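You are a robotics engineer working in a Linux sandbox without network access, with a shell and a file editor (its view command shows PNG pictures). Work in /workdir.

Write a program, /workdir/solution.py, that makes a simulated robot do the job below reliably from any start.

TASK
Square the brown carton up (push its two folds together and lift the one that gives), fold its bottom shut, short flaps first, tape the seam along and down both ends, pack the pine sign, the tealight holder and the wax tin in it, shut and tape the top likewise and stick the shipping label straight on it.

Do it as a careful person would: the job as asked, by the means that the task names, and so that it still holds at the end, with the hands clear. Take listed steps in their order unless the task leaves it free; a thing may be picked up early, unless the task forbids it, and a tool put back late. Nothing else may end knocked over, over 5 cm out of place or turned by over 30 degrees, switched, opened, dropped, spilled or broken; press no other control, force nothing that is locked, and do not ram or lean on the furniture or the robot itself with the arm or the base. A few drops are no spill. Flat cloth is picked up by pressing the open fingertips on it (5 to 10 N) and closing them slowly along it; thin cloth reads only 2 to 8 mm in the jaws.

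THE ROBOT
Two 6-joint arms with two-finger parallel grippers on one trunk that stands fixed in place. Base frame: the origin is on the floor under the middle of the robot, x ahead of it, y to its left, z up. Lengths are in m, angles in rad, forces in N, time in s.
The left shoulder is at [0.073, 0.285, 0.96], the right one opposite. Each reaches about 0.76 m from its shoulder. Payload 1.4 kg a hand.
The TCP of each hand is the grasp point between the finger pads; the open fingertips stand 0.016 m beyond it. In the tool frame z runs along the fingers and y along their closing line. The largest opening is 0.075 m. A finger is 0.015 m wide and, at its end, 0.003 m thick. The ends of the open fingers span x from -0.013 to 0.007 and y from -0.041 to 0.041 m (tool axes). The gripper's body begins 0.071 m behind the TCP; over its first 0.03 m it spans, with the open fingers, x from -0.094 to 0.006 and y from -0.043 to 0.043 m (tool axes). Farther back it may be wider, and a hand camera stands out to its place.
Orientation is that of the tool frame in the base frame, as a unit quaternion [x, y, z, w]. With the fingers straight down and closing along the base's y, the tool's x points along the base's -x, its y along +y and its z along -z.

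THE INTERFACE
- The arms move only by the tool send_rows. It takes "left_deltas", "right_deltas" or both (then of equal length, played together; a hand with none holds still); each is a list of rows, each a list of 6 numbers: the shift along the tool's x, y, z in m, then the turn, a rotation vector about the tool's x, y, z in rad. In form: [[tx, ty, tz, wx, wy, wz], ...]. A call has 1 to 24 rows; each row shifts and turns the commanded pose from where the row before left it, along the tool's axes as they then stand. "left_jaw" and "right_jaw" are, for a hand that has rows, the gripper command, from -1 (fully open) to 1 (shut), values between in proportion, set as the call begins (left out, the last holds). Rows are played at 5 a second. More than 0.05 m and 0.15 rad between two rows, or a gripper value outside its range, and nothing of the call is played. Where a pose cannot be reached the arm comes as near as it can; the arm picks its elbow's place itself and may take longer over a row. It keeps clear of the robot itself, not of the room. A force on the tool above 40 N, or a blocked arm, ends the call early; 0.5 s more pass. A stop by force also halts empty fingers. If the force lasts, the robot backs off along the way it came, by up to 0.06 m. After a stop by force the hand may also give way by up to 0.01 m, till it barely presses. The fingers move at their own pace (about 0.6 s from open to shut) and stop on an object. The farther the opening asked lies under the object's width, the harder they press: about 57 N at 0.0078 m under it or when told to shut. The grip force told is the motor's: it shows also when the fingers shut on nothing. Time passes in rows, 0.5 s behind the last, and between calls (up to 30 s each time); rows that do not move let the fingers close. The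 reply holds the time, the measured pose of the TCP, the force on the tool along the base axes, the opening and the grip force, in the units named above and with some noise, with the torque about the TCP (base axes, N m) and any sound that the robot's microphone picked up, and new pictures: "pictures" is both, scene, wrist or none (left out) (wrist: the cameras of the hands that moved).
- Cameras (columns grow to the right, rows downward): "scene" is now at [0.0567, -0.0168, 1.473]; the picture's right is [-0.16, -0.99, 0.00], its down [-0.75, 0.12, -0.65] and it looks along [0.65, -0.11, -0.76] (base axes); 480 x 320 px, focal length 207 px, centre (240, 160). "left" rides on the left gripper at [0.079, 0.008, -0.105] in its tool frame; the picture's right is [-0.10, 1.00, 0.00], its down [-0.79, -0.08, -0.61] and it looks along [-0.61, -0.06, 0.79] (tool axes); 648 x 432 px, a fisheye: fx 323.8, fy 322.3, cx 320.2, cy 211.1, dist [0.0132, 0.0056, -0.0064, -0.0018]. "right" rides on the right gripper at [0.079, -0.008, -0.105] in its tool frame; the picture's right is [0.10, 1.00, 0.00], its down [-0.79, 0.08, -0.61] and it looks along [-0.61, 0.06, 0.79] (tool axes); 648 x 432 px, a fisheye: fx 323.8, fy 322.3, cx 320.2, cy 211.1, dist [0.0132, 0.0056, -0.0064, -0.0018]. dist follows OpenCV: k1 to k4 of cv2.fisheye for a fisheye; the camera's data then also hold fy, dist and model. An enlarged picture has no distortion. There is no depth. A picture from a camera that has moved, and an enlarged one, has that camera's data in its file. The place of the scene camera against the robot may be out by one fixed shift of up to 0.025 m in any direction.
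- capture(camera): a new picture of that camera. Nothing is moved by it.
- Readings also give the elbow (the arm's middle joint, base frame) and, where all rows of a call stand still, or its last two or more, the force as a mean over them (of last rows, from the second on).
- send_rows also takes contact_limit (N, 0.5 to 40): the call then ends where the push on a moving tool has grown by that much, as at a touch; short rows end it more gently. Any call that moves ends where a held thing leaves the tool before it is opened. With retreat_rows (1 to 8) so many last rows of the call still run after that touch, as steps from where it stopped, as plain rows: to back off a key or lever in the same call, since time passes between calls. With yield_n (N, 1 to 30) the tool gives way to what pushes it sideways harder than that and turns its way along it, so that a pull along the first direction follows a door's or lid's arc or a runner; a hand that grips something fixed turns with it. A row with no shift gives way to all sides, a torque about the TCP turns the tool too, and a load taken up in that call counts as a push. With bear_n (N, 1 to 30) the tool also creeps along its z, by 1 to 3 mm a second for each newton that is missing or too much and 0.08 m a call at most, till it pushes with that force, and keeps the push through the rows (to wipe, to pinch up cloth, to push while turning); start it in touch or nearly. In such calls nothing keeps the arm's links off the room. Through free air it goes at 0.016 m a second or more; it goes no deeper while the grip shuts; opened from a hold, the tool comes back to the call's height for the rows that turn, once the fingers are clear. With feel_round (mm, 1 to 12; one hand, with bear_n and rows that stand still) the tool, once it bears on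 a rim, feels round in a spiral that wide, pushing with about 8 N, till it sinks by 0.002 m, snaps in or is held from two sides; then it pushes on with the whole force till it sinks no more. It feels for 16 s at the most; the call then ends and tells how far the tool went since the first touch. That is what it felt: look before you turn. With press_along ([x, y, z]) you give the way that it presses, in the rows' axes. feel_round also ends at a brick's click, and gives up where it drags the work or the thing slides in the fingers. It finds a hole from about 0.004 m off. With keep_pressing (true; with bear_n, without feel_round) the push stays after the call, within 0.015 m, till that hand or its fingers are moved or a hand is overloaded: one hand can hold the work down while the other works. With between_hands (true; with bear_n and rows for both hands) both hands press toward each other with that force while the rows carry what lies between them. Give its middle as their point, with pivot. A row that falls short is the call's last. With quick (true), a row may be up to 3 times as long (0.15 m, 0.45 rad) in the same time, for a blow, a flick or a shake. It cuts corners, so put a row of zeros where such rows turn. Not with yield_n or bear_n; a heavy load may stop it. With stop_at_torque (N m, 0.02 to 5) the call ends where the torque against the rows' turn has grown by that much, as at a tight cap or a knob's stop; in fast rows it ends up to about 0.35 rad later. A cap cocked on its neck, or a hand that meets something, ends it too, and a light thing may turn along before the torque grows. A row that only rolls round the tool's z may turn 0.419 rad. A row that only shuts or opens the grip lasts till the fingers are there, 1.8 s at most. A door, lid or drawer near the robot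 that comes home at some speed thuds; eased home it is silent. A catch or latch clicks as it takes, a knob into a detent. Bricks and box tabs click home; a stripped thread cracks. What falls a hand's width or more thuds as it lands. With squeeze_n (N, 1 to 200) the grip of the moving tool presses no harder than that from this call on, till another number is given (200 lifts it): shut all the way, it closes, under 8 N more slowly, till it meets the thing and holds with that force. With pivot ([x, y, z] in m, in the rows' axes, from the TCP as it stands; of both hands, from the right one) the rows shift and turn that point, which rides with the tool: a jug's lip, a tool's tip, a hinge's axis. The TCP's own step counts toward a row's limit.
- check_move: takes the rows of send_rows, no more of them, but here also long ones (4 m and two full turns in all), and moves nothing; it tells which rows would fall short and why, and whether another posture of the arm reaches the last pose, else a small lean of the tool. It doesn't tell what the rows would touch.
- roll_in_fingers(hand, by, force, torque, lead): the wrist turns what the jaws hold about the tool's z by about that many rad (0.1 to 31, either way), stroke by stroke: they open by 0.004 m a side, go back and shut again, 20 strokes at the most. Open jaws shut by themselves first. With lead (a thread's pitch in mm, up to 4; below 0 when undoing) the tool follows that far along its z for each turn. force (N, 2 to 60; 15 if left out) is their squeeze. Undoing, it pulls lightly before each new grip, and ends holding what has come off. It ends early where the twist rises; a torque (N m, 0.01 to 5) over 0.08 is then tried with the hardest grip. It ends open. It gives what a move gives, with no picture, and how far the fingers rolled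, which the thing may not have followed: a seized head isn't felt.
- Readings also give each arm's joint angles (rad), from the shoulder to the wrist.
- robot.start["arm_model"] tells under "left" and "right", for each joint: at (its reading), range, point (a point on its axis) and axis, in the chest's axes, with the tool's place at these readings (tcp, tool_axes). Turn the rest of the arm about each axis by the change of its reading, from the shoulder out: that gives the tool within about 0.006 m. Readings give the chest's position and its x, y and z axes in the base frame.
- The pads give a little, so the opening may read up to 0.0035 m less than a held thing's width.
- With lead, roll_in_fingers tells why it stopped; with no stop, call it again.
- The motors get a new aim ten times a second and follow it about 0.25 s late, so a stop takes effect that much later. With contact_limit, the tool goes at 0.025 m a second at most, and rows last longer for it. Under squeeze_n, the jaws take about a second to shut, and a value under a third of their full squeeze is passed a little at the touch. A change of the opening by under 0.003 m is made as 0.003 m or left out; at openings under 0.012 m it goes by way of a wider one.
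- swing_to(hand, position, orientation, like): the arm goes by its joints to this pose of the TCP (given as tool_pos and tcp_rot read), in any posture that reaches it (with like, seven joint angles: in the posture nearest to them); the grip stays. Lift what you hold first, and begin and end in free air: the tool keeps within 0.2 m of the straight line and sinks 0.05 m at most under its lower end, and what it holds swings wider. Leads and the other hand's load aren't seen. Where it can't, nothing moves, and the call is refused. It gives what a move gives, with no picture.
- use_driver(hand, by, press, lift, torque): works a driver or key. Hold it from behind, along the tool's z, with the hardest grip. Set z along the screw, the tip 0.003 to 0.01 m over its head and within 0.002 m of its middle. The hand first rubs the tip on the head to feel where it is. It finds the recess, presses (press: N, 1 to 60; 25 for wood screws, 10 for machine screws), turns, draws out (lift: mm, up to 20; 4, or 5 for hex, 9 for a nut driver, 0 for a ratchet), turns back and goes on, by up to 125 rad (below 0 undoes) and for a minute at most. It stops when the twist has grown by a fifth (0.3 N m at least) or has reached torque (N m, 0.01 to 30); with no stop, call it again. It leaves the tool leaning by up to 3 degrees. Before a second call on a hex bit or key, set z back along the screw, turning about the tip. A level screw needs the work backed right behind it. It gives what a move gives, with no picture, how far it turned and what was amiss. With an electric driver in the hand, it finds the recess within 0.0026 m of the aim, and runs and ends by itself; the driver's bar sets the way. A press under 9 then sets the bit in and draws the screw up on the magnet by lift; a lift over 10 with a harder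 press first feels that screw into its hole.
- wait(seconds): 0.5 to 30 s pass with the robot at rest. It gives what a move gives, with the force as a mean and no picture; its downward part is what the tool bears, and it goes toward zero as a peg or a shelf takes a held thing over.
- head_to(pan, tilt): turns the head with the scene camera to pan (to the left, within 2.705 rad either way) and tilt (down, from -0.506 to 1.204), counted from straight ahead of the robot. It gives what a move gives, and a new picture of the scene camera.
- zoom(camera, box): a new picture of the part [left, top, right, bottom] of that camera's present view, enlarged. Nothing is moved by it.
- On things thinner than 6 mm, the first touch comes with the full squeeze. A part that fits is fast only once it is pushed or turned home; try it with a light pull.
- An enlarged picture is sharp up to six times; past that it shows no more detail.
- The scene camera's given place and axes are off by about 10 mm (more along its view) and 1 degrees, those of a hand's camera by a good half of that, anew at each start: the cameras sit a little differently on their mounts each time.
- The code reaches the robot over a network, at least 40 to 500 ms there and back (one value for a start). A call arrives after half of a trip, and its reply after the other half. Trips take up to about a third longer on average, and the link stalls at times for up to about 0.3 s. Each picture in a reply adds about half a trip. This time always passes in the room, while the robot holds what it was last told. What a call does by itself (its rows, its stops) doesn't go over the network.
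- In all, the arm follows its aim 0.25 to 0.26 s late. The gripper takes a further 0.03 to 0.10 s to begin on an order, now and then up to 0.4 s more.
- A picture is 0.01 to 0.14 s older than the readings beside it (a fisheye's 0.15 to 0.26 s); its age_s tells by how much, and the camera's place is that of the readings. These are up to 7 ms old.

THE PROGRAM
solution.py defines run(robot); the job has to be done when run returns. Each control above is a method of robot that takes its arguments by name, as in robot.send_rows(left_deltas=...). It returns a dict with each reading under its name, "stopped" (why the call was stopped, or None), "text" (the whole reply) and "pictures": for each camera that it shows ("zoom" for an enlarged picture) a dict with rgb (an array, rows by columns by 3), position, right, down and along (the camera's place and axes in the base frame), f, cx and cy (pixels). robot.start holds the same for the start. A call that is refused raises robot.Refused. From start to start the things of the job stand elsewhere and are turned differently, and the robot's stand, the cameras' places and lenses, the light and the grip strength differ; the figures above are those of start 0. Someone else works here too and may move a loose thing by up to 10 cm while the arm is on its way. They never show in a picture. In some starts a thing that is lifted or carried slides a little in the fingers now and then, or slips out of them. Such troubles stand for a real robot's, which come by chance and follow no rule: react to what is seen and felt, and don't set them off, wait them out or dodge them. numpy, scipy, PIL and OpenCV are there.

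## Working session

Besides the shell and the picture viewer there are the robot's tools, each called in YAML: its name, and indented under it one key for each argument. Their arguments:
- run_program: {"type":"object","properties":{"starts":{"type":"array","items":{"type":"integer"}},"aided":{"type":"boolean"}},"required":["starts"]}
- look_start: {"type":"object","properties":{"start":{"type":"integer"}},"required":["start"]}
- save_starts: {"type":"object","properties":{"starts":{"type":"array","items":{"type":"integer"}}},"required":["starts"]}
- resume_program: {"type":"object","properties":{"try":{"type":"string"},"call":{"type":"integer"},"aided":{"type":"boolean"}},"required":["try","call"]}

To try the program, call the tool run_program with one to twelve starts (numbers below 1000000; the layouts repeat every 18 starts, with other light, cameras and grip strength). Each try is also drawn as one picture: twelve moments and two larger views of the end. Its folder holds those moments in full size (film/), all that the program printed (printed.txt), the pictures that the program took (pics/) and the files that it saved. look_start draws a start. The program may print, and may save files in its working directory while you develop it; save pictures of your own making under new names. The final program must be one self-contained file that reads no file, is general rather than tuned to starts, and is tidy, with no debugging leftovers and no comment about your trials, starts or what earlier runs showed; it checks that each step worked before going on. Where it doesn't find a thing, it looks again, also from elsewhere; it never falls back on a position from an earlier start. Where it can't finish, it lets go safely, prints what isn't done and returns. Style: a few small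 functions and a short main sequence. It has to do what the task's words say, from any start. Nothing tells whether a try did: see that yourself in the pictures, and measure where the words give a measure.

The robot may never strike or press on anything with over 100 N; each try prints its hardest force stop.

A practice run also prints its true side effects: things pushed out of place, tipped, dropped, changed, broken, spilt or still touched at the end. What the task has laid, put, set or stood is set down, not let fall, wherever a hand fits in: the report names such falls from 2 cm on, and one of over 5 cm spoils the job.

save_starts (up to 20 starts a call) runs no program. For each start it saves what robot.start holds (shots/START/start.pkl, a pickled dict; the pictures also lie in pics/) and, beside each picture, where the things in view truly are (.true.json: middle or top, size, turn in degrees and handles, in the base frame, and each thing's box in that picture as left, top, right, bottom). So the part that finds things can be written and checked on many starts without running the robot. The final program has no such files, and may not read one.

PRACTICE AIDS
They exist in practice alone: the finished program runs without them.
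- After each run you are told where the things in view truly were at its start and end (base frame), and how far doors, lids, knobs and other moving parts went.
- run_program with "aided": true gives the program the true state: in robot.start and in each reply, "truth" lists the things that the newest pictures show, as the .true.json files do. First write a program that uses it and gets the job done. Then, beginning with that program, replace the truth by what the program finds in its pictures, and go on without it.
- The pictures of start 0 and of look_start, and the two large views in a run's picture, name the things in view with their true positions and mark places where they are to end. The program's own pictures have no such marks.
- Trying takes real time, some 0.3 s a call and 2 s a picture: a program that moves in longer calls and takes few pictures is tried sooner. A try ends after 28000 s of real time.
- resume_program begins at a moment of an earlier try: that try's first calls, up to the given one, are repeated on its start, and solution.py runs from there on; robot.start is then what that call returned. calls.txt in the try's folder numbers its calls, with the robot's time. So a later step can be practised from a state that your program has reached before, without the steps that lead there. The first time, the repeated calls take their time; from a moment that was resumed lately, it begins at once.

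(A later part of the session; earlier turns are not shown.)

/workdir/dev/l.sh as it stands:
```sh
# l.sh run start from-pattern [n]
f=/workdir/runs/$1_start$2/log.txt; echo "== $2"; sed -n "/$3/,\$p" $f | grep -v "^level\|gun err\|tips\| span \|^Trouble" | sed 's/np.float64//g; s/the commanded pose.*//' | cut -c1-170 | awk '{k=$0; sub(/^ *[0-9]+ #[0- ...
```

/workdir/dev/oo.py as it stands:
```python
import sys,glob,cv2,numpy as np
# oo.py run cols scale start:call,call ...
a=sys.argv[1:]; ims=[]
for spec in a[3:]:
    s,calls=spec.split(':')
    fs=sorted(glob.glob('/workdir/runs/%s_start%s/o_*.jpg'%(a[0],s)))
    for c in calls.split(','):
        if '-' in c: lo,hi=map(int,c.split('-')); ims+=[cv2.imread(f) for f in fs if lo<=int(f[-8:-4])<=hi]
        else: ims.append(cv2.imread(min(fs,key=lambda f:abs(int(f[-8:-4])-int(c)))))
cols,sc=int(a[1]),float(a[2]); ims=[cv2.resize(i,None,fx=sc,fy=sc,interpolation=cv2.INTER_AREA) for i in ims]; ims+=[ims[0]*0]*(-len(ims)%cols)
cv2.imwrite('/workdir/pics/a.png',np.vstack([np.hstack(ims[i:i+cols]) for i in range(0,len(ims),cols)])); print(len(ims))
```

run_program:
  starts: [33,32,34,35,29,19]
  aided: true

```text
start 33: the program ran to its end; ended at 253 s after 131 calls; force stops 0; side effects: order label is still touched; picture: runs/177_start33/film.png
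truly, at the start (base frame, m): pine sign middle [0.346, -0.431, 0.764], turned 2.0 degrees; brown carton inside top [0.26, -0.012, 0.818], turned -92.0 degrees; tealight holder middle [0.395, -0.552, 0.775], turned -4.0 degrees; wax tin middle [0.297, -0.551, 0.769], turned 0.0 degrees; shipping label middle [0.419, 0.342, 0.83], turned -89.0 degrees; brown carton left wall middle [0.306, 0.016, 0.748], turned to 2.0 degrees (shut 90.0, open 0.0); brown carton left bottom flap middle [0.221, 0.019, 0.748], turned to 0.0 degrees (shut 90.0, open 0.0); brown carton front bottom flap middle [0.216, -0.01, 0.742], turned to 0.0 degrees (shut 90.0, open 0.0); brown carton left top flap middle [0.391, 0.013, 0.748], turned to 0.0 degrees (shut 90.0, open 0.0); brown carton front top flap middle [0.394, -0.017, 0.742], turned to 0.0 degrees (shut 90.0, open 0.0); brown carton right wall middle [0.298, -0.194, 0.744], turned to 2.0 degrees (shut 90.0, open 0.0); brown carton right bottom flap middle [0.213, -0.191, 0.744], turned to -0.0 degrees (shut 90.0, open 0.0); brown carton back wall middle [0.299, -0.164, 0.751], turned to 178.0 degrees (shut 90.0, open 0.0); red tape gun middle [0.351, 0.2, 0.784], turned 1.0 degrees; brown carton back bottom flap middle [0.211, -0.16, 0.751], turned to 0.0 degrees (shut 90.0, open 0.0); red work board middle [0.345, -0.501, 0.747], turned 0.0 degrees
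truly, at the end (base frame, m): pine sign middle [0.346, -0.431, 0.764], turned 2.0 degrees; tealight holder middle [0.395, -0.552, 0.775], turned -4.0 degrees; wax tin middle [0.297, -0.551, 0.769], turned 0.0 degrees; shipping label middle [0.365, -0.043, 0.902], turned 173.0 degrees; brown carton left top flap middle [0.391, 0.013, 0.748], turned to 0.0 degrees (shut 90.0, open 0.0); brown carton front top flap middle [0.394, -0.017, 0.742], turned to 0.0 degrees (shut 90.0, open 0.0); brown carton left wall middle [0.306, 0.016, 0.748], turned to 2.0 degrees (shut 90.0, open 0.0); brown carton back top flap middle [0.388, -0.167, 0.751], turned to 0.0 degrees (shut 90.0, open 0.0); red tape gun middle [0.352, 0.2, 0.784], turned 1.0 degrees; brown carton back wall middle [0.299, -0.164, 0.751], turned to 178.0 degrees (shut 90.0, open 0.0); carton leaflet middle [0.574, -0.141, 0.873], turned -92.0 degrees; red work board middle [0.345, -0.501, 0.747], turned 0.0 degrees; brown carton right top flap middle [0.383, -0.197, 0.744], turned to -0.0 degrees (shut 90.0, open 0.0); brown carton right wall middle [0.298, -0.194, 0.744], turned to 2.0 degrees (shut 90.0, open 0.0); brown carton back bottom flap middle [0.211, -0.16, 0.751], turned to 0.0 degrees (shut 90.0, open 0.0); brown carton right bottom flap middle [0.213, -0.191, 0.744], turned to -0.0 degrees (shut 90.0, open 0.0)
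truly, parts that move: brown carton left wall turns from 90 (shut) to 0 (open) degrees: 2 at the start, 2 to 2 on the way, 2 at the end; brown carton left bottom flap turns from 90 (shut) to 0 (open) degrees: 0 at the start, 0 to 0 on the way, 0 at the end; brown carton front bottom flap turns from 90 (shut) to 0 (open) degrees: 0 at the start, 0 to 0 on the way, 0 at the end; brown carton left top flap turns from 90 (shut) to 0 (open) degrees: 0 at the start, 0 to 0 on the way, 0 at the end; brown carton front top flap turns from 90 (shut) to 0 (open) degrees: 0 at the start, 0 to 0 on the way, 0 at the end; brown carton right wall turns from 90 (shut) to 0 (open) degrees: 2 at the start, 2 to 2 on the way, 2 at the end; brown carton right bottom flap turns from 90 (shut) to 0 (open) degrees: -0 at the start, -0 to -0 on the way, -0 at the end; brown carton back wall turns from 90 (shut) to 0 (open) degrees: 178 at the start, 178 to 178 on the way, 178 at the end
DONE to step 0 #108
end (3 15 112) askew 1.7 (1 12 60) [' 234 #119 pinched (0 0 -1) gap 0.013\n', ' 236 #121 pinched (-3 -1 -5) gap 0.0063\n', ' 238 #123 pinched (-6 -2 -8) gap 0.0003\n']

start 32: the program ran to its end; ended at 243 s after 135 calls; force stops 0; side effects: order label is still touched; picture: runs/177_start32/film.png
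truly, at the start (base frame, m): pine sign middle [0.267, -0.421, 0.764], turned 57.0 degrees; brown carton inside top [0.285, -0.005, 0.818], turned -90.0 degrees; tealight holder middle [0.394, -0.45, 0.775], turned 51.0 degrees; wax tin middle [0.337, -0.53, 0.769], turned 55.0 degrees; shipping label middle [0.405, 0.357, 0.83], turned -90.0 degrees; brown carton left bottom flap middle [0.245, 0.025, 0.748], turned to 0.0 degrees (shut 90.0, open 0.0); brown carton left wall middle [0.33, 0.025, 0.748], turned to 2.0 degrees (shut 90.0, open 0.0); brown carton front bottom flap middle [0.241, -0.005, 0.742], turned to 0.0 degrees (shut 90.0, open 0.0); brown carton left top flap middle [0.415, 0.025, 0.748], turned to 0.0 degrees (shut 90.0, open 0.0); brown carton front top flap middle [0.419, -0.005, 0.742], turned to 0.0 degrees (shut 90.0, open 0.0); brown carton back bottom flap middle [0.241, -0.155, 0.751], turned to 0.0 degrees (shut 90.0, open 0.0); brown carton back wall middle [0.33, -0.155, 0.751], turned to 178.0 degrees (shut 90.0, open 0.0); brown carton right bottom flap middle [0.245, -0.185, 0.744], turned to -0.0 degrees (shut 90.0, open 0.0); red tape gun middle [0.334, 0.217, 0.784], turned 0.0 degrees; brown carton back top flap middle [0.419, -0.155, 0.751], turned to 0.0 degrees (shut 90.0, open 0.0); red work board middle [0.324, -0.462, 0.747], turned 55.0 degrees
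truly, at the end (base frame, m): pine sign middle [0.267, -0.421, 0.764], turned 57.0 degrees; tealight holder middle [0.394, -0.45, 0.775], turned 51.0 degrees; wax tin middle [0.337, -0.53, 0.769], turned 55.0 degrees; shipping label middle [0.375, -0.02, 0.907], turned 173.0 degrees; brown carton left top flap middle [0.415, 0.025, 0.748], turned to 0.0 degrees (shut 90.0, open 0.0); brown carton left wall middle [0.33, 0.025, 0.748], turned to 2.0 degrees (shut 90.0, open 0.0); brown carton front top flap middle [0.419, -0.005, 0.742], turned to 0.0 degrees (shut 90.0, open 0.0); brown carton left bottom flap middle [0.245, 0.025, 0.748], turned to 0.0 degrees (shut 90.0, open 0.0); brown carton front bottom flap middle [0.241, -0.005, 0.742], turned to 0.0 degrees (shut 90.0, open 0.0); carton leaflet middle [0.598, -0.08, 0.873], turned -90.0 degrees; brown carton back top flap middle [0.419, -0.155, 0.751], turned to 0.0 degrees (shut 90.0, open 0.0); brown carton back wall middle [0.33, -0.155, 0.751], turned to 178.0 degrees (shut 90.0, open 0.0); red tape gun middle [0.333, 0.217, 0.784], turned 0.0 degrees; red work board middle [0.324, -0.462, 0.747], turned 55.0 degrees; brown carton right top flap middle [0.415, -0.185, 0.744], turned to -0.0 degrees (shut 90.0, open 0.0); brown carton right wall middle [0.33, -0.185, 0.744], turned to 2.0 degrees (shut 90.0, open 0.0)
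truly, parts that move: brown carton left bottom flap turns from 90 (shut) to 0 (open) degrees: 0 at the start, 0 to 0 on the way, 0 at the end; brown carton left wall turns from 90 (shut) to 0 (open) degrees: 2 at the start, 2 to 2 on the way, 2 at the end; brown carton front bottom flap turns from 90 (shut) to 0 (open) degrees: 0 at the start, 0 to 0 on the way, 0 at the end; brown carton left top flap turns from 90 (shut) to 0 (open) degrees: 0 at the start, 0 to 0 on the way, 0 at the end; brown carton front top flap turns from 90 (shut) to 0 (open) degrees: 0 at the start, 0 to 0 on the way, 0 at the end; brown carton back bottom flap turns from 90 (shut) to 0 (open) degrees: 0 at the start, 0 to 0 on the way, 0 at the end; brown carton back wall turns from 90 (shut) to 0 (open) degrees: 178 at the start, 178 to 178 on the way, 178 at the end; brown carton right bottom flap turns from 90 (shut) to 0 (open) degrees: -0 at the start, -0 to -0 on the way, -0 at the end
DONE to step 0 #104
end (3 20 103) askew -0.1 (3 11 47) [' 224 #123 pinched (-8 -7 -5) gap 0.013\n', ' 226 #125 pinched (-5 -6 -5) gap 0.0061\n', ' 228 #127 pinched (1 -3 0) gap 0.0004\n']

start 34: the program ran to its end; ended at 235 s after 127 calls; force stops 0; side effects: order label is still touched; picture: runs/177_start34/film.png
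truly, at the start (base frame, m): pine sign middle [0.4, -0.382, 0.764], turned 99.0 degrees; brown carton inside top [0.244, 0.075, 0.818], turned -77.0 degrees; tealight holder middle [0.512, -0.317, 0.775], turned 93.0 degrees; wax tin middle [0.525, -0.415, 0.769], turned 97.0 degrees; shipping label middle [0.441, 0.447, 0.83], turned -85.0 degrees; brown carton back wall middle [0.322, -0.06, 0.751], turned to 178.0 degrees (shut 90.0, open 0.0); brown carton back bottom flap middle [0.235, -0.081, 0.751], turned to 0.0 degrees (shut 90.0, open 0.0); brown carton left wall middle [0.28, 0.115, 0.748], turned to 2.0 degrees (shut 90.0, open 0.0); brown carton left bottom flap middle [0.197, 0.095, 0.748], turned to 0.0 degrees (shut 90.0, open 0.0); brown carton front bottom flap middle [0.201, 0.065, 0.742], turned to 0.0 degrees (shut 90.0, open 0.0); brown carton back top flap middle [0.408, -0.04, 0.751], turned to 0.0 degrees (shut 90.0, open 0.0); brown carton left top flap middle [0.363, 0.134, 0.748], turned to 0.0 degrees (shut 90.0, open 0.0); brown carton front top flap middle [0.374, 0.106, 0.742], turned to 0.0 degrees (shut 90.0, open 0.0); carton leaflet middle [0.578, -0.021, 0.873], turned -90.0 degrees; red work board middle [0.469, -0.373, 0.747], turned 97.0 degrees; red tape gun middle [0.382, 0.302, 0.784], turned 5.0 degrees
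truly, at the end (base frame, m): pine sign middle [0.4, -0.382, 0.764], turned 99.0 degrees; tealight holder middle [0.512, -0.317, 0.775], turned 93.0 degrees; wax tin middle [0.525, -0.415, 0.769], turned 97.0 degrees; shipping label middle [0.355, 0.008, 0.899], turned 173.0 degrees; brown carton front top flap middle [0.374, 0.106, 0.742], turned to 0.0 degrees (shut 90.0, open 0.0); brown carton left top flap middle [0.363, 0.134, 0.748], turned to 0.0 degrees (shut 90.0, open 0.0); brown carton left wall middle [0.28, 0.115, 0.748], turned to 2.0 degrees (shut 90.0, open 0.0); brown carton back top flap middle [0.408, -0.04, 0.751], turned to 0.0 degrees (shut 90.0, open 0.0); brown carton back wall middle [0.322, -0.06, 0.751], turned to 178.0 degrees (shut 90.0, open 0.0); brown carton right top flap middle [0.411, -0.07, 0.744], turned to -0.0 degrees (shut 90.0, open 0.0); brown carton right wall middle [0.329, -0.09, 0.744], turned to 2.0 degrees (shut 90.0, open 0.0); carton leaflet middle [0.578, -0.021, 0.873], turned -90.0 degrees; brown carton back bottom flap middle [0.235, -0.081, 0.751], turned to 0.0 degrees (shut 90.0, open 0.0); brown carton right bottom flap middle [0.246, -0.109, 0.744], turned to -0.0 degrees (shut 90.0, open 0.0); red tape gun middle [0.382, 0.302, 0.784], turned 5.0 degrees; black work board middle [0.383, 0.37, 0.747], turned -85.0 degrees
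truly, parts that move: brown carton back wall turns from 90 (shut) to 0 (open) degrees: 178 at the start, 178 to 178 on the way, 178 at the end; brown carton back bottom flap turns from 90 (shut) to 0 (open) degrees: 0 at the start, 0 to 0 on the way, 0 at the end; brown carton left wall turns from 90 (shut) to 0 (open) degrees: 2 at the start, 2 to 2 on the way, 2 at the end; brown carton left bottom flap turns from 90 (shut) to 0 (open) degrees: 0 at the start, 0 to 0 on the way, 0 at the end; brown carton front bottom flap turns from 90 (shut) to 0 (open) degrees: 0 at the start, 0 to 0 on the way, 0 at the end; brown carton back top flap turns from 90 (shut) to 0 (open) degrees: 0 at the start, 0 to 0 on the way, 0 at the end; brown carton left top flap turns from 90 (shut) to 0 (open) degrees: 0 at the start, 0 to 0 on the way, 0 at the end; brown carton front top flap turns from 90 (shut) to 0 (open) degrees: 0 at the start, 0 to 0 on the way, 0 at the end
DONE to step 0 #104
end (2 13 117) askew 1.4 (-1 12 62) [' 216 #115 pinched (0 -2 0) gap 0.0131\n', ' 218 #117 pinched (-3 -3 -6) gap 0.007\n', ' 220 #119 pinched (-4 -3 -7) gap 0.0\n']

start 35: the program ran to its end; ended at 210 s after 129 calls; force stops 0; side effects: order label is still touched; picture: runs/177_start35/film.png
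truly, at the start (base frame, m): brown carton middle [0.341, 0.015, 0.742], turned -79.0 degrees; pine sign middle [0.493, -0.445, 0.764], turned -91.0 degrees; brown carton inside top [0.297, 0.006, 0.818], turned -79.0 degrees; tealight holder middle [0.371, -0.49, 0.775], turned -97.0 degrees; wax tin middle [0.376, -0.392, 0.769], turned -93.0 degrees; shipping label middle [0.464, 0.365, 0.83], turned -91.0 degrees; brown carton back wall middle [0.37, -0.132, 0.751], turned to 178.0 degrees (shut 90.0, open 0.0); brown carton back bottom flap middle [0.283, -0.149, 0.751], turned to 0.0 degrees (shut 90.0, open 0.0); label feeder middle [0.49, 0.364, 0.792], turned -91.0 degrees; black work board middle [0.398, 0.294, 0.747], turned -91.0 degrees; brown carton back top flap middle [0.457, -0.115, 0.751], turned to 0.0 degrees (shut 90.0, open 0.0); red tape gun middle [0.39, 0.226, 0.784], turned -1.0 degrees; red work board middle [0.424, -0.442, 0.747], turned -93.0 degrees; brown carton front bottom flap middle [0.254, -0.002, 0.742], turned to 0.0 degrees (shut 90.0, open 0.0); carton leaflet middle [0.636, -0.088, 0.873], turned -88.0 degrees; brown carton left wall middle [0.335, 0.045, 0.748], turned to 2.0 degrees (shut 90.0, open 0.0)
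truly, at the end (base frame, m): pine sign middle [0.493, -0.445, 0.764], turned -91.0 degrees; tealight holder middle [0.371, -0.49, 0.775], turned -97.0 degrees; wax tin middle [0.376, -0.392, 0.769], turned -93.0 degrees; shipping label middle [0.402, -0.021, 0.9], turned 173.0 degrees; brown carton left top flap middle [0.418, 0.061, 0.748], turned to 0.0 degrees (shut 90.0, open 0.0); brown carton front top flap middle [0.428, 0.032, 0.742], turned to 0.0 degrees (shut 90.0, open 0.0); brown carton left wall middle [0.335, 0.045, 0.748], turned to 2.0 degrees (shut 90.0, open 0.0); brown carton back top flap middle [0.457, -0.115, 0.751], turned to 0.0 degrees (shut 90.0, open 0.0); brown carton back wall middle [0.37, -0.132, 0.751], turned to 178.0 degrees (shut 90.0, open 0.0); red tape gun middle [0.39, 0.226, 0.784], turned -1.0 degrees; brown carton right top flap middle [0.459, -0.145, 0.744], turned to -0.0 degrees (shut 90.0, open 0.0); brown carton right wall middle [0.376, -0.162, 0.744], turned to 2.0 degrees (shut 90.0, open 0.0); carton leaflet middle [0.636, -0.088, 0.873], turned -88.0 degrees; brown carton back bottom flap middle [0.283, -0.149, 0.751], turned to 0.0 degrees (shut 90.0, open 0.0); brown carton right bottom flap middle [0.292, -0.178, 0.744], turned to -0.0 degrees (shut 90.0, open 0.0); red work board middle [0.424, -0.442, 0.747], turned -93.0 degrees
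truly, parts that move: brown carton back wall turns from 90 (shut) to 0 (open) degrees: 178 at the start, 178 to 178 on the way, 178 at the end; brown carton back bottom flap turns from 90 (shut) to 0 (open) degrees: 0 at the start, 0 to 0 on the way, 0 at the end; brown carton back top flap turns from 90 (shut) to 0 (open) degrees: 0 at the start, 0 to 0 on the way, 0 at the end; brown carton front bottom flap turns from 90 (shut) to 0 (open) degrees: 0 at the start, 0 to 0 on the way, 0 at the end; brown carton left wall turns from 90 (shut) to 0 (open) degrees: 2 at the start, 2 to 2 on the way, 2 at the end; brown carton front top flap turns from 90 (shut) to 0 (open) degrees: 0 at the start, 0 to 0 on the way, 0 at the end; brown carton left top flap turns from 90 (shut) to 0 (open) degrees: 0 at the start, 0 to 0 on the way, 0 at the end; brown carton left bottom flap turns from 90 (shut) to 0 (open) degrees: 0 at the start, 0 to 0 on the way, 0 at the end
DONE to step 0 #106
end (5 15 113) askew 0.8 (3 12 60) [' 194 #117 pinched (-1 -1 -1) gap 0.013\n', ' 196 #119 pinched (1 -1 1) gap 0.0063\n', ' 197 #121 pinched (-2 -1 -4) gap 0.0001\n']

start 29: the program ran to its end; ended at 201 s after 125 calls; force stops 0; side effects: order label is still touched; picture: runs/177_start29/film.png
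truly, at the start (base frame, m): pine sign middle [0.487, -0.344, 0.764], turned -94.0 degrees; brown carton inside top [0.356, 0.029, 0.818], turned -97.0 degrees; tealight holder middle [0.362, -0.38, 0.775], turned -100.0 degrees; wax tin middle [0.373, -0.283, 0.769], turned -96.0 degrees; shipping label middle [0.54, 0.426, 0.83], turned -86.0 degrees; brown carton left bottom flap middle [0.319, 0.064, 0.748], turned to 0.0 degrees (shut 90.0, open 0.0); brown carton front bottom flap middle [0.312, 0.035, 0.742], turned to 0.0 degrees (shut 90.0, open 0.0); brown carton left wall middle [0.404, 0.054, 0.748], turned to 2.0 degrees (shut 90.0, open 0.0); brown carton back bottom flap middle [0.294, -0.114, 0.751], turned to 0.0 degrees (shut 90.0, open 0.0); brown carton back wall middle [0.382, -0.125, 0.751], turned to 178.0 degrees (shut 90.0, open 0.0); brown carton left top flap middle [0.488, 0.044, 0.748], turned to 0.0 degrees (shut 90.0, open 0.0); brown carton front top flap middle [0.488, 0.013, 0.742], turned to 0.0 degrees (shut 90.0, open 0.0); brown carton back top flap middle [0.47, -0.135, 0.751], turned to 0.0 degrees (shut 90.0, open 0.0); red tape gun middle [0.479, 0.281, 0.784], turned 4.0 degrees; red work board middle [0.418, -0.336, 0.747], turned -96.0 degrees; black work board middle [0.481, 0.349, 0.747], turned -86.0 degrees
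truly, at the end (base frame, m): pine sign middle [0.487, -0.344, 0.764], turned -94.0 degrees; brown carton inside top [0.356, 0.029, 0.818], turned -97.0 degrees; tealight holder middle [0.362, -0.38, 0.775], turned -100.0 degrees; wax tin middle [0.373, -0.283, 0.769], turned -96.0 degrees; shipping label middle [0.404, 0.006, 0.902], turned 172.0 degrees; brown carton left wall middle [0.404, 0.054, 0.748], turned to 2.0 degrees (shut 90.0, open 0.0); brown carton left top flap middle [0.488, 0.044, 0.748], turned to 0.0 degrees (shut 90.0, open 0.0); brown carton front top flap middle [0.488, 0.013, 0.742], turned to 0.0 degrees (shut 90.0, open 0.0); brown carton front bottom flap middle [0.312, 0.035, 0.742], turned to 0.0 degrees (shut 90.0, open 0.0); brown carton back wall middle [0.382, -0.125, 0.751], turned to 178.0 degrees (shut 90.0, open 0.0); brown carton back top flap middle [0.47, -0.135, 0.751], turned to 0.0 degrees (shut 90.0, open 0.0); brown carton back bottom flap middle [0.294, -0.114, 0.751], turned to 0.0 degrees (shut 90.0, open 0.0); brown carton right bottom flap middle [0.294, -0.145, 0.744], turned to -0.0 degrees (shut 90.0, open 0.0); red tape gun middle [0.48, 0.282, 0.784], turned 4.0 degrees; carton leaflet middle [0.698, -0.03, 0.873], turned -90.0 degrees; red work board middle [0.418, -0.336, 0.747], turned -96.0 degrees
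truly, parts that move: brown carton left bottom flap turns from 90 (shut) to 0 (open) degrees: 0 at the start, 0 to 0 on the way, 0 at the end; brown carton front bottom flap turns from 90 (shut) to 0 (open) degrees: 0 at the start, 0 to 0 on the way, 0 at the end; brown carton left wall turns from 90 (shut) to 0 (open) degrees: 2 at the start, 2 to 2 on the way, 2 at the end; brown carton back bottom flap turns from 90 (shut) to 0 (open) degrees: 0 at the start, 0 to 0 on the way, 0 at the end; brown carton back wall turns from 90 (shut) to 0 (open) degrees: 178 at the start, 178 to 178 on the way, 178 at the end; brown carton left top flap turns from 90 (shut) to 0 (open) degrees: 0 at the start, 0 to 0 on the way, 0 at the end; brown carton front top flap turns from 90 (shut) to 0 (open) degrees: 0 at the start, 0 to 0 on the way, 0 at the end; brown carton back top flap turns from 90 (shut) to 0 (open) degrees: 0 at the start, 0 to 0 on the way, 0 at the end
DONE to step 0 #102
end (5 14 115) askew -0.2 (2 11 62) [' 186 #113 pinched (-3 -2 -3) gap 0.013\n', ' 187 #115 pinched (-1 -1 0) gap 0.0065\n', ' 189 #117 pinched (-4 -2 -6) gap 0.0003\n']

start 19: the program ran to its end; ended at 198 s after 128 calls; force stops 0; side effects: order label is still touched; picture: runs/177_start19/film.png
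truly, at the start (base frame, m): brown carton middle [0.43, 0.045, 0.742], turned -90.0 degrees; pine sign middle [0.591, -0.479, 0.764], turned -143.0 degrees; brown carton inside top [0.385, 0.045, 0.818], turned -90.0 degrees; tealight holder middle [0.481, -0.409, 0.775], turned -149.0 degrees; wax tin middle [0.562, -0.354, 0.769], turned -145.0 degrees; shipping label middle [0.505, 0.407, 0.83], turned -90.0 degrees; brown carton back bottom flap middle [0.341, -0.105, 0.751], turned to 0.0 degrees (shut 90.0, open 0.0); black work board middle [0.44, 0.335, 0.747], turned -90.0 degrees; brown carton back wall middle [0.43, -0.105, 0.751], turned to 178.0 degrees (shut 90.0, open 0.0); red tape gun middle [0.434, 0.267, 0.784], turned 0.0 degrees; label feeder middle [0.531, 0.407, 0.792], turned -90.0 degrees; brown carton front bottom flap middle [0.341, 0.045, 0.742], turned to 0.0 degrees (shut 90.0, open 0.0); brown carton back top flap middle [0.519, -0.105, 0.751], turned to 0.0 degrees (shut 90.0, open 0.0); brown carton left bottom flap middle [0.345, 0.075, 0.748], turned to 0.0 degrees (shut 90.0, open 0.0); brown carton left wall middle [0.43, 0.075, 0.748], turned to 2.0 degrees (shut 90.0, open 0.0); brown carton front top flap middle [0.519, 0.045, 0.742], turned to 0.0 degrees (shut 90.0, open 0.0)
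truly, at the end (base frame, m): brown carton middle [0.43, 0.045, 0.742], turned -90.0 degrees; pine sign middle [0.591, -0.479, 0.764], turned -143.0 degrees; brown carton inside top [0.385, 0.045, 0.818], turned -90.0 degrees; tealight holder middle [0.481, -0.409, 0.775], turned -149.0 degrees; wax tin middle [0.562, -0.354, 0.769], turned -145.0 degrees; shipping label middle [0.412, 0.005, 0.895], turned 172.0 degrees; brown carton left wall middle [0.43, 0.075, 0.748], turned to 2.0 degrees (shut 90.0, open 0.0); brown carton left bottom flap middle [0.345, 0.075, 0.748], turned to 0.0 degrees (shut 90.0, open 0.0); brown carton front bottom flap middle [0.341, 0.045, 0.742], turned to 0.0 degrees (shut 90.0, open 0.0); brown carton left top flap middle [0.515, 0.075, 0.748], turned to 0.0 degrees (shut 90.0, open 0.0); brown carton front top flap middle [0.519, 0.045, 0.742], turned to 0.0 degrees (shut 90.0, open 0.0); brown carton back wall middle [0.43, -0.105, 0.751], turned to 178.0 degrees (shut 90.0, open 0.0); brown carton back bottom flap middle [0.341, -0.105, 0.751], turned to 0.0 degrees (shut 90.0, open 0.0); brown carton back top flap middle [0.519, -0.105, 0.751], turned to 0.0 degrees (shut 90.0, open 0.0); brown carton right wall middle [0.43, -0.135, 0.744], turned to 2.0 degrees (shut 90.0, open 0.0); red tape gun middle [0.433, 0.267, 0.784], turned 0.0 degrees
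truly, parts that move: brown carton back bottom flap turns from 90 (shut) to 0 (open) degrees: 0 at the start, 0 to 0 on the way, 0 at the end; brown carton back wall turns from 90 (shut) to 0 (open) degrees: 178 at the start, 178 to 178 on the way, 178 at the end; brown carton front bottom flap turns from 90 (shut) to 0 (open) degrees: 0 at the start, 0 to 0 on the way, 0 at the end; brown carton back top flap turns from 90 (shut) to 0 (open) degrees: 0 at the start, 0 to 0 on the way, 0 at the end; brown carton left bottom flap turns from 90 (shut) to 0 (open) degrees: 0 at the start, 0 to 0 on the way, 0 at the end; brown carton left wall turns from 90 (shut) to 0 (open) degrees: 2 at the start, 2 to 2 on the way, 2 at the end; brown carton front top flap turns from 90 (shut) to 0 (open) degrees: 0 at the start, 0 to 0 on the way, 0 at the end; brown carton left top flap turns from 90 (shut) to 0 (open) degrees: 0 at the start, 0 to 0 on the way, 0 at the end
DONE to step 0 #105
end (3 13 117) askew 1.1 (-3 15 66) [' 183 #116 pinched (-2 -2 -1) gap 0.013\n', ' 185 #118 pinched (0 -1 2) gap 0.0068\n', ' 186 #120 pinched (-5 -2 -7) gap 0.0002\n']
```

```bash
cd /workdir; cat src/f_turn.py
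```

```text
# ---------------------------------------------------------------- moving and tipping the carton


def leaning(hand, box, tilt, toward, spin=0):
    """Fingers at the hand's end of the carton: tilted from level toward ahead (0) or down (90), and spun about their length."""
    inward, lean = -SIDE[hand] * box.along, cos(toward) * box.across - sin(toward) * UP
    return frame(cos(tilt) * inward + sin(tilt) * lean, lean) @ yawed(spin)


def touching(point, normal, axes, force=0.0):
    """The leading edge of the fingertips on a surface, pressing on it."""
    return Pose(point, axes, -force * normal, np.array([np.interp(normal @ axes[:, 0], [-0.1, 0.1], [0.005, -0.011]), 0, 0.015]))


def on_end(hand, box, point, style, out=0.0, force=0.0):
    """The open jaws astride the end wall's edge: one finger's pad on that wall, across from a point in the carton's middle plane."""
    outward, pad = SIDE[hand] * box.along, np.array([-0.003, -0.0375 * sin(style[2]), 0.016])
    return Pose(point + (HALF_LENGTH + CARD + out) * outward, leaning(hand, box, *style), -force * outward, pad)


def shift(arms, eyes, foot, yaw):
    """Take the carton between the hands and bring it to a place: a lying one by its lower folds, else by its end walls."""
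    def hand_at(hand, box, style, out=0.0, force=0.0, lift=0.0):
        if lying:
            return at_fold(hand, box, style, out, (0.003 if hand == 'left' else 0.02) + out / 2, force)
        return on_end(hand, box, box.middle + (lift + 0.022) * UP, style, out, force)

    def hands(box, *how):
        return {hand: hand_at(hand, box, styles[hand], *how) for hand in SIDE}

    def room(hand, style):
        return min(0.012, arms.room(['carton'], opening, **{hand: [hand_at(hand, b, style, out) for b in (box, goal) for out in (0, 0.05)]}))

    box, goal = eyes.box, eyes.box._replace(foot=foot, yaw=yaw)
    lying = box.turns in (LYING, LYING_TAPED)
    opening, squeeze, choices = (0, 5, ((10, 0, -12, -24), (45, 38))) if lying else (0.075, 5.5, ((30, 38), (70, 85, 58), (90, -90)))
    styles = {hand: best(lambda *style: room(hand, style), *choices) for hand in SIDE}  # DEV print(styles, [round(float(room(h, styles[h])), 3) for h in SIDE])
    box = approach(arms, eyes.carton_place, lambda box: hands(box, 0.04), opening=opening)
    arms.move(step=0.01, rest=1, **hands(box, 0.012))
    for hand in SIDE:
        arms.trim(hand, box.across, UP)
    arms.move(step=0.007, rest=1, **in_step(hands(box, -0.003), hands(box, 0, squeeze)))
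    way = [box._replace(foot=box.foot + k * (foot - box.foot), yaw=box.yaw + k * (yaw - box.yaw)) for k in (0, 0.33, 0.67, 1)]
    arms.move(step=0.012, rest=1, **in_step(*(hands(b, 0, squeeze, 0.012) for b in way)))
    for hand in SIDE:
        arms.trim(hand, goal.across)
    arms.move(step=0.006, rest=1, **hands(goal, 0, squeeze, -0.002))
    arms.move(step=0.012, **in_step(hands(goal), hands(goal, 0.02), hands(goal, 0.05, 0, 0.015)))
    eyes.foresee(foot=foot, yaw=yaw)


def slide(arms, eyes, foot, yaw):
    """Bring the carton to a place, unless it is there."""
    for _ in range(4):
        box = eyes.carton()
        if norm(box.foot - foot) < 0.025 and abs(box.yaw - yaw) < 6:
            return
        shift(arms, eyes, foot, yaw)
    raise Trouble('the carton does not stay where it is brought')


def on_upper_flap(box, site, style, angle, lift=0.0):
    """The left hand on the lying carton's upper flap, as the carton rises by angle on its far edge and comes to the site."""
    aside, tilt = style
    k, beyond = np.interp(angle, [25, 72], [0, 1]), LONG_HINGE + (CARD if box.taped else FLAP)
    axes = yawed((1 - k) * box.yaw)
    pivot = (1 - k) * (box.foot + beyond * box.across) + k * (site - (HALF_WIDTH + CARD) * AHEAD)
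    edge = pivot + axes @ turn(LEFT, angle) @ [-LONG_HINGE - FLAP - beyond, aside, 2 * HALF_WIDTH + 1.5 * CARD] + lift * UP
    inward, along, normal = (axes @ turn(LEFT, np.interp(angle, [0, 25, 72, 90], [38, 38, 90, 95]))).T
    fingers = sin(tilt) * inward - cos(tilt) * along
    return Pose(edge + 0.028 * inward, frame(fingers, np.cross(normal, fingers)))


def rising_style(arms, box, site):
    """The best way to stand the carton up from where it lies, and the room that it leaves."""
    def room(style):
        way = [on_upper_flap(box, site, style, angle, 0.01) for angle in (0, 25, 50, 72, 90)]
        return min(0.02, arms.room(['carton'], 0.05, left=[way[0].back(0.07).moved(0.01 * UP), *way]))

    style = max(((0.035, 40), (0.05, 40), (0.025, 30)), key=room)
    return style, room(style)


def lying_site(arms, eyes, box):
    """The nearest place where the lying carton leaves the left hand room at its open end."""
    def at(x, y, yaw):
        return box._replace(foot=on_table([x, y]), yaw=yaw)

    def merit(*place):
        black, red, leaflet = board_gaps(arms, at(*place))
        room = min(0.012, black + 0.005, red, leaflet + 0.004, room_at_fold(arms, 'right', at(*place)),
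                   rising_style(arms, at(*place), eyes.site)[1] - 0.008)
        return room - 0.02 * norm(at(*place).foot - box.foot) - 0.00005 * abs(place[2] - box.yaw)

    return at(*best(merit, eyes.site[0] + np.arange(-0.02, 0.07, 0.02), eyes.site[1] + np.arange(-0.12, 0.01, 0.03), (0, -10, -20)))


def stand_up(arms, eyes):
    """Hook the lying carton's upper flap, pinch it as the carton rises on its far edge, and stand it on that end."""
    def pinch(box, *how):
        return on_upper_flap(box, eyes.site, style, *how)

    arms.park('right')
    style = rising_style(arms, eyes.carton(), eyes.site)[0]  # DEV print(rising_style(arms, eyes.box, eyes.site))
    box = approach(arms, eyes.carton_place, lambda box: dict(left=pinch(box, 0, 0.02).back(0.07)), opening=0.075)
    arms.move(step=0.012, left=[pinch(box, 0, 0.02), pinch(box, 0, 0.007)])
    arms.grip(left=0.026)
    arms.move(step=0.012, left=[pinch(box, angle) for angle in (8, 16, 22)])
    arms.move(rest=3, opening=0, left=pinch(box, 25))
    expect(0.0005 < arms.gap('left') < 0.008, 'the flap is not between the fingers')
    stood = Carton(eyes.site, 0, box.turns + 1)
    eyes.or_else = [box, stood]
    arms.move(step=0.015, rest=1, left=[pinch(box, *how) for how in ((35, 0.01), (47, 0.02), (60, 0.02), (72, 0.025))])
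    arms.trim('left')
    arms.move(step=0.008, rest=1, left=[pinch(box, *how) for how in ((78, 0.018), (85, 0.01), (90, 0))])
    arms.grip(left=0.04)
    arms.move(step=0.02, left=[pinch(box, 90, lift) for lift in (0.02, 0.07)])
    eyes.foresee(**stood._asdict())


def tipping(hand, box, foot, style, angle, lift=0.0, out=0.0, force=0.0):
    """A hand on the carton's end wall, as the carton rolls by angle on its far edge and comes to lie at foot."""
    angle = max(angle, box.tilt)
    k = np.interp(angle, [max(box.tilt, 45), 90], [0, 1])
    middle = box._replace(foot=box.foot + k * (foot - box.foot), turns=BOTTOM_UP + angle / 90).middle
    point = middle + box.axes @ turn(LEFT, angle) @ [-0.036, 0, 0.008] + lift * UP
    return on_end(hand, box, point, np.add(style, [0, min(angle, 70), 0]), out, force)


def tipping_styles(arms, box, foot):
    """The best way for each hand to lay the carton down, and the room that they leave."""
    def room(hand, style):
        way = [tipping(hand, box, foot, style, *how) for how in ((0, 0, 0.04), (0, 0), (40, 0.005), (62, 0.04), (90, 0), (90, 0, 0.04))]
        return min(0.012, arms.room(['carton'], 0.075, **{hand: way}))

    styles = {hand: best(lambda *style: room(hand, style), (26, 32, 20), (35, 25, 45, 15), (90, -90)) for hand in SIDE}
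    return styles, min(room(*item) for item in styles.items())


def lay_down(arms, eyes):
    """Bring the taped carton to where the hands have room, take it by its ends and roll it onto its far side.
    Its far edge is kept near the table, so that it does not swing out of the hands."""
    def standing_at(x):
        return eyes.box._replace(foot=on_table([x, foot[1]]), yaw=0)

    def merit(x):
        return min(tipping_styles(arms, standing_at(x), foot)[1], board_gaps(arms, standing_at(x))[2] - 0.01) - 0.02 * x

    def hands(box, *how):
        return {hand: tipping(hand, box, foot, styles[hand], *how) for hand in SIDE}

    foot = lying_site(arms, eyes, eyes.box._replace(turns=LYING_TAPED, yaw=0)).foot
    if eyes.box.turns == BOTTOM_UP:
        slide(arms, eyes, standing_at(*best(merit, eyes.site[0] + np.arange(0, 0.07, 0.015))).foot, 0)
    styles = tipping_styles(arms, eyes.box, foot)[0]  # DEV print(tipping_styles(arms, eyes.box, foot))
    box = approach(arms, eyes.carton_place, lambda box: hands(box, 0, 0, 0.045), opening=0.075)
    arms.move(step=0.01, rest=1, **hands(box, 0, 0, 0.012))
    for hand in SIDE:
        arms.trim(hand, box.across, UP)
    arms.move(step=0.006, rest=2, **in_step(hands(box, 0, 0, -0.004), hands(box, 0, 0, 0, 9)))
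    eyes.or_else = [box._replace(turns=BOTTOM_UP), box._replace(turns=BOTTOM_UP + 0.5), box._replace(foot=foot, turns=LYING_TAPED)]
    for stages in (((12, 0), (25, 0), (40, 0.002), (62, 0.03)), ((75, 0.03), (84, 0.017))):
        arms.move(step=0.01, **in_step(*(hands(box, angle, lift, 0, 10) for angle, lift in stages)))
        expect(arms.span() > 0.197, 'the carton has slipped from between the hands')
    arms.move(step=0.005, rest=1, **hands(box, 90, -0.002, 0, 6))
    arms.move(step=0.012, **in_step(hands(box, 90, 0.004), hands(box, 90, 0.009, 0.05)))
    eyes.foresee(foot=foot, turns=LYING_TAPED)


def turn_to(arms, eyes, turns):
    for _ in range(8):
        box = eyes.carton()
        if box.turns == turns:
            return
        if box.turns == LYING and abs(box.skew - 90) > 12:
            square_up(arms, eyes)
        elif BOTTOM_UP <= box.turns < LYING_TAPED:
            lay_down(arms, eyes)
        else:
            place = lying_site(arms, eyes, box)
            if rising_style(arms, box, eyes.site)[1] < min(0.008, rising_style(arms, place, eyes.site)[1] - 0.008):
                shift(arms, eyes, place.foot, place.yaw)
            else:
                stand_up(arms, eyes)
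    raise Trouble('the carton does not turn over')


def choose_site(arms, box):
    """Where the carton is to stand: in easy reach, clear of the leaflet, and with room for the right hand."""
    def merit(x, y):
        black, red, leaflet = np.min([board_gaps(arms, Carton(on_table([x, y]), yaw, UPRIGHT)) for yaw in (0, TAPING_YAW)], 0)
        return min(black, 0.02) + 2 * min(leaflet, 0.03) + 0.1 * min(red, 0.15) - 0.2 * abs(y - 0.03) - 0.1 * abs(x - 0.38)

    nearest = max(0.32, box.corners()[:, 0].min() + 0.085)
    return on_table(best(merit, nearest + np.arange(0, 0.07, 0.01), np.arange(-0.08, 0.12, 0.01)))
```

```bash
cd /workdir; for s in 17 7 14 0; do sh dev/l.sh 173 $s "STEP 7" 16; done; grep -h "^#.* T " runs/17[03]_*/log.txt runs/168_*/log.txt runs/162_*/log.txt | cut -c1-150
```

```text
== 17
 664 #315 STEP 7 turning the carton upright
 664 #316 > lay_down
 664 #317 > shift
{'left': (38, 58, -90), 'right': (30, 70, 90)} [0.012, 0.012]
 670 #320 BOX 1 (0.386 -0.006) y-34 a90[90 90 90 90] TRUE 1 (0.385 -0.010) y-35 a90[91 90 95 97]
 682 #326 BOX 1 (0.385 -0.029) y-1 a90[90 90 90 90] TRUE 1 (0.385 -0.033) y-1 a90[91 90 95 97]
({'left': (26, 35, -90), 'right': (26, 35, 90)}, 0.012)
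 682 #327 BOX 1 (0.385 -0.029) y-1 a90[90 90 90 90] TRUE 1 (0.385 -0.033) y-1 a90[91 90 95 97]
#332 T turn_to>lay_down: the carton has slipped from between the hands
 697 #333 > let_go
 707 #341 BOX 2 (0.401 -0.029) y2 a90 ?
 707 #343 > shift
{'left': (-12, 38), 'right': (10, 45)} [0.012, 0.012]
 720 #346 BOX 2 (0.401 -0.029) y2 a90 TRUE 2 (0.401 -0.033) y2 a90
 730 #352 BOX 2 (0.443 -0.030) y0 a90 TRUE 2 (0.443 -0.035) y0 a90
 730 #352 > stand_up
== 7
 606 #338 STEP 7 turning the carton upright
 606 #339 > lay_down
 606 #340 > shift
{'left': (30, 70, -90), 'right': (30, 70, 90)} [0.012, 0.012]
 611 #343 BOX 1 (0.406 -0.032) y-28 a90[90 90 90 90] TRUE 1 (0.402 -0.031) y-28 a87[90 90 92 93]
 621 #349 BOX 1 (0.405 -0.050) y2 a90[90 90 90 90] TRUE 1 (0.403 -0.049) y2 a87[90 90 92 93]
({'left': (26, 35, -90), 'right': (26, 35, 90)}, 0.012)
 621 #350 BOX 1 (0.406 -0.050) y2 a90[90 90 90 90] TRUE 1 (0.403 -0.049) y2 a87[90 90 92 93]
 625 #352 BOX 1 (0.406 -0.051) y2 a90[90 90 90 90] TRUE 1 (0.403 -0.049) y2 a87[90 90 92 93]
#355 T turn_to>lay_down: the carton has slipped from between the hands
 633 #356 > let_go
 642 #364 BOX 2 (0.438 -0.064) y-0 a90 ?
 642 #366 > stand_up
((0.035, 40), 0.02)
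 656 #372 BOX 2 (0.438 -0.065) y-0 a90 TRUE 2 (0.437 -0.064) y-0 a88
 674 #381 BOX 3 (0.396 -0.016) y1 a90[ 6 -3 -3  3]
== 14
 651 #325 STEP 7 turning the carton upright
 651 #326 > lay_down
 651 #327 > shift
{'left': (30, 58, -90), 'right': (30, 85, 90)} [0.012, 0.012]
 659 #330 BOX 1 (0.362 -0.008) y-33 a90[90 90 90 90] TRUE 1 (0.360 -0.011) y-34 a92[90 90 94 98]
 670 #336 BOX 1 (0.380 -0.010) y-3 a90[90 90 90 90] TRUE 1 (0.378 -0.011) y-3 a92[90 90 94 98]
({'left': (26, 35, -90), 'right': (20, 35, 90)}, 0.012)
 670 #337 BOX 1 (0.380 -0.010) y-3 a90[90 90 90 90] TRUE 1 (0.378 -0.011) y-3 a92[90 90 94 98]
 675 #339 BOX 1 (0.381 -0.010) y-3 a90[90 90 90 90] TRUE 1 (0.378 -0.011) y-3 a92[90 90 94 98]
#342 T turn_to>lay_down: the carton has slipped from between the hands
 684 #343 > let_go
 694 #351 BOX 2 (0.392 -0.006) y0 a90 ?
 694 #353 > shift
{'left': (10, 38), 'right': (10, 45)} [-0.0, 0.012]
 705 #356 BOX 2 (0.392 -0.007) y0 a90 TRUE 2 (0.390 -0.008) y0 a92
 714 #362 BOX 2 (0.408 -0.011) y-19 a90 TRUE 2 (0.407 -0.013) y-19 a92
== 0
 585 #317 STEP 7 turning the carton upright
 585 #318 > lay_down
 585 #319 > shift
{'left': (38, 58, -90), 'right': (30, 70, 90)} [0.012, 0.012]
 600 #328 BOX 1 (0.389 0.001) y-1 a90[90 90 90 90]
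({'left': (26, 35, -90), 'right': (26, 35, 90)}, 0.012)
 620 #338 BOX 2 (0.426 0.001) y-1 a90 TRUE 2 (0.426 0.003) y-1 a90
 620 #338 > stand_up
 625 #340 BOX 2 (0.426 0.001) y-1 a90 TRUE 2 (0.426 0.003) y-1 a90
((0.035, 40), (0.01035397645179407))
 625 #341 BOX 2 (0.426 0.001) y-1 a90 TRUE 2 (0.426 0.003) y-1 a90
 650 #353 BOX 3 (0.372 0.002) y-1 a90[ 6 -1  0  3]
 650 #353 STEP 8 opening it wide
 650 #353 > ease_short_flaps
 650 #354 BOX 3 (0.371 0.002) y-1 a90[ 7 -6  0  3]
 679 #365 STEP 9 packing the pine sign
#429 T pack>pick_good: the fingers have come down on the wax tin
#583 T put_label>lay_label>held_label: the label is not seen in the hand
#599 T put_label>peel_label>approach>label: the label is not found
#342 T turn_to>lay_down: the carton has slipped from between the hands
#332 T turn_to>lay_down: the carton has slipped from between the hands
#606 T put_label>lay_label>held_label: the label is not seen in the hand
#633 T put_label>lay_label>approach>carton_place>carton>find_carton: the carton is not found
#112 T move_gun>put_gun>set_down>travel>play>play: the arm was stopped: stopped in row 5 (left hand): the held thing left the tool; the commanded pose
#355 T turn_to>lay_down: the carton has slipped from between the hands
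#458 T pack>pick_good>approach: it does not stay in its place
#318 T seal: the strip is not whole
#402 T seal>shut_long_flaps: the long flaps are not creased
#403 T pack>pick_good>approach: it does not stay in its place
#439 T pack>pick_good>approach: it does not stay in its place
#386 T pack>pick_good: the pine sign is not between the fingers
#403 T pack>pick_good: the pine sign is not between the fingers
#320 T turn_to>lay_down>slide>shift>play: the arm was stopped: stopped in row 7 (right hand): the arm was blocked (hand on something outside); the com
#339 T turn_to>lay_down>slide>shift>play: the arm was stopped: stopped in row 7 (right hand): the arm was blocked (hand on something outside); the com
#425 T pack>stow_good>approach>travel>play: the arm was stopped: stopped in row 6 (right hand): the held thing left the tool; the commanded pose is no
#502 T fold_short_flaps: the short flaps do not stay down
#333 T turn_to>lay_down: the carton has slipped from between the hands
#316 T seal: the strip is not whole
#400 T seal>shut_long_flaps: the long flaps are not creased
#246 T seal>shut_long_flaps>tow>carton>find_carton: the carton is not found
#289 T seal>shut_long_flaps>tow>carton>find_carton: the carton is not found
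#133 T square_up>push_folds>push>play: the arm was stopped: stopped in row 7 (left hand): the force on the tool passed its limit at 40 N (the reading
#320 T turn_to>lay_down: the carton has slipped from between the hands
#370 T pack>pick_good>approach><lambda>>good: the pine sign is not found
#388 T pack>pick_good: the fingers have come down on the pine sign
#136 T square_up>push_folds>push>play: the arm was stopped: stopped in row 7 (left hand): the force on the tool passed its limit at 43 N (the reading
#431 T seal>shut_long_flaps>tow: the far flap is not between the fingers
#452 T seal>shut_long_flaps>tow: the far flap is not between the fingers
#144 T square_up>push_folds>push>play: the arm was stopped: stopped in row 3 (left hand): the force on the tool passed its limit at 40 N (the reading
#252 T ease_bottom>ease_short_flaps: a short flap is not between the fingers
#466 T pack>pick_good>approach: it does not stay in its place
#489 T pack>pick_good>approach: it does not stay in its place
#323 T turn_to>lay_down: the carton has slipped from between the hands
#372 T pack>stow_good>approach>travel>play: the arm was stopped: stopped in row 11 (right hand): the force on the tool passed its limit at 40 N (the r
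#377 T let_go>play: the arm was stopped: stopped in row 3 (right hand): the force on the tool passed its limit at 40 N (the readin
```

```bash
cd /workdir; cat dev/m3.py; cat src/c_things.py | sed -n 1,140p
```

```text
TRIES=3; TRACE={'peel_label','draw_label'}; SHOW='wrist'; FORCES=False; SPLIT=0; LOCAL=False; LOUD=[1]; CROP=np.s_[110:290,190:460]
_gr=Arms.grip
def grip(s,**k):
    traced_move(s,'peel_label',rest=4,opening=k,**{h:s.aim(h) for h in k})
Arms.grip=grip
def main(arms,eyes):
    restore('173')
    if CALLS[0]==618:
        l=eyes.label(); eyes.fed_label=l._replace(middle=l.middle-0.0155*AHEAD,axes=np.eye(3))
    steps(arms,eyes,15)
# ---------------------------------------------------------------- the things

LYING, BOTTOM_UP, LYING_TAPED, UPRIGHT = range(4)
NEAR, FAR, LEFT_END, RIGHT_END = range(4)
HALF_LENGTH, HALF_WIDTH, LONG_HINGE, SHORT_HINGE, FLAP = 0.105, 0.075, 0.051, 0.047, 0.075
CARD, FLAT = 0.0035, 2
OPEN, SHUT = (0, 0, 0, 0), (90, 90, 90, 90)


class Carton(namedtuple('Carton', 'foot yaw turns skew flaps taped', defaults=(90, OPEN, False))):
    """foot: the middle of the side it rests on. turns: how often it has been tipped away from the robot; a fraction if it leans.
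    skew: the angle between its walls. flaps: how far the four flaps that point up are folded in; taped: whether for good."""

    @property
    def axes(self):
        return yawed(self.yaw)

    @property
    def across(self):
        return self.axes[:, 0]

    @property
    def along(self):
        return self.axes[:, 1]

    @property
    def tilt(self):
        return 90 * (self.turns - BOTTOM_UP)

    @property
    def middle(self):
        if self.turns == LYING:
            return self.foot + HALF_WIDTH * (sin(self.skew) * UP - cos(self.skew) * self.along) + CARD * UP
        if self.turns == UPRIGHT:
            return self.foot + 0.054 * UP
        return self.foot + ((LONG_HINGE + FLAP) * cos(self.tilt) + (HALF_WIDTH + CARD) * sin(self.tilt)) * UP

    @property
    def top(self):
        return self.middle + 0.053 * UP

    def fold(self, skew):
        """Where the fold that gives is, with the lying carton opened to skew."""
        return self.foot - (HALF_LENGTH + 0.15 * cos(skew)) * self.along + (0.15 * sin(skew) + CARD) * UP

    def faces(self):
        """Walls and flaps, each as a corner and two sides."""
        axis, along, side = (self.axes @ turn(LEFT, 90 * self.turns)).T
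        slant = sin(self.skew) * side - cos(self.skew) * along
        end = sin(self.skew) * along + cos(self.skew) * side
        sign = -1 if self.turns == UPRIGHT else 1
        walls = [(-sign * HALF_WIDTH * slant, 2 * HALF_LENGTH * along, -sign * side, LONG_HINGE),
                 (sign * HALF_WIDTH * slant, 2 * HALF_LENGTH * along, sign * side, LONG_HINGE),
                 (HALF_LENGTH * along, 2 * HALF_WIDTH * slant, end, SHORT_HINGE),
                 (-HALF_LENGTH * along, 2 * HALF_WIDTH * slant, -end, SHORT_HINGE)]
        bottom = self.flaps if self.turns == BOTTOM_UP else OPEN if self.turns == LYING else SHUT
        top = self.flaps if self.turns == UPRIGHT else OPEN
        faces = []
        for (middle, run, out, hinge), *angles in zip(walls, bottom, top):
            corner = self.middle + middle + 0.003 * out - run / 2
            faces.append((corner - hinge * axis, run, 2 * hinge * axis))
            faces += [(corner + k * hinge * axis + 0.015 * run, 0.97 * run, FLAP * (k * cos(a) * axis - sin(a) * out))
                      for k, a in zip((-1, 1), angles)]
        return np.array(faces)

    def corners(self):
        faces = self.faces()
        return np.vstack([faces[:, 0] + a * faces[:, 1] + b * faces[:, 2] for a in (0, 0.5, 1) for b in (0, 1)])

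    def block(self):
        corners = self.corners() @ self.axes
        return Block(self.axes @ (corners.max(0) + corners.min(0)) / 2, self.axes, np.ptp(corners, axis=0) / 2)


ROLLER = 0.012
ROLL = np.array([-0.109, 0.059, 0])
GUN_BALLS = [(x, 0.0335, 0, 0.016) for x in np.linspace(-0.165, -0.282, 5)] + [(-0.025, 0.018, 0, 0.026), (-0.06, 0.03, 0, 0.028)]
GUN_BALLS = np.array(GUN_BALLS + [(*(ROLL + 0.028 * yawed(a)[0]), 0.03) for a in range(0, 360, 60)])


class Gun(namedtuple('Gun', 'roller axes')):
    """The tape gun. Its x runs from the handle to the roller, its y toward the roll's side."""

    @property
    def hub(self):
        return self.roller + self.axes @ (ROLL + 0.026 * UP)

    def block(self):
        return Block(self.roller + self.axes @ [-0.1415, 0.0505, 0], self.axes, np.array([0.154, 0.063, 0.029]))


class Hold(namedtuple('Hold', 'at axes')):
    """The gun's roller and axes in the tool's axes."""

    def pose(self, gun, force=ZERO):
        return Pose(gun.roller, gun.axes @ self.axes.T, force, self.at)

    def gun(self, tcp, axes):
        return Gun(tcp + axes @ self.at, axes @ self.axes)

    def load(self):
        held = np.column_stack([self.at + GUN_BALLS[:, :3] @ self.axes.T, GUN_BALLS[:, 3]])
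        return held, 4.5, self.at + self.axes @ [-0.125, 0.045, 0]


def handle_hold(side, slant, behind):
    """A hold on the handle, with the hand's camera toward the roller (side -1) or away from it (side 1)."""
    z, y = np.array([cos(slant), 0, -sin(slant)]), side * LEFT
    axes = np.array([np.cross(y, z), y, z])
    return Hold(-axes @ ([-behind, 0.0335, 0] + 0.002 * z), axes)


GOODS = {'pine sign': (0.14, 0.05, 0.019), 'tealight holder': (0.052, 0.052, 0.04), 'wax tin': (0.056, 0.056, 0.028)}
LABEL = (0.114, 0.076, 0.0002)
```

```bash
cd /workdir; python3 dev/oo.py 173 3 1 17:327,333 7:352,356 14:339,343; grep -h "#33[0-3]" runs/173_start17/log.txt
```

```text
6
#332 T turn_to>lay_down: the carton has slipped from between the hands
 697 #333 > let_go
```

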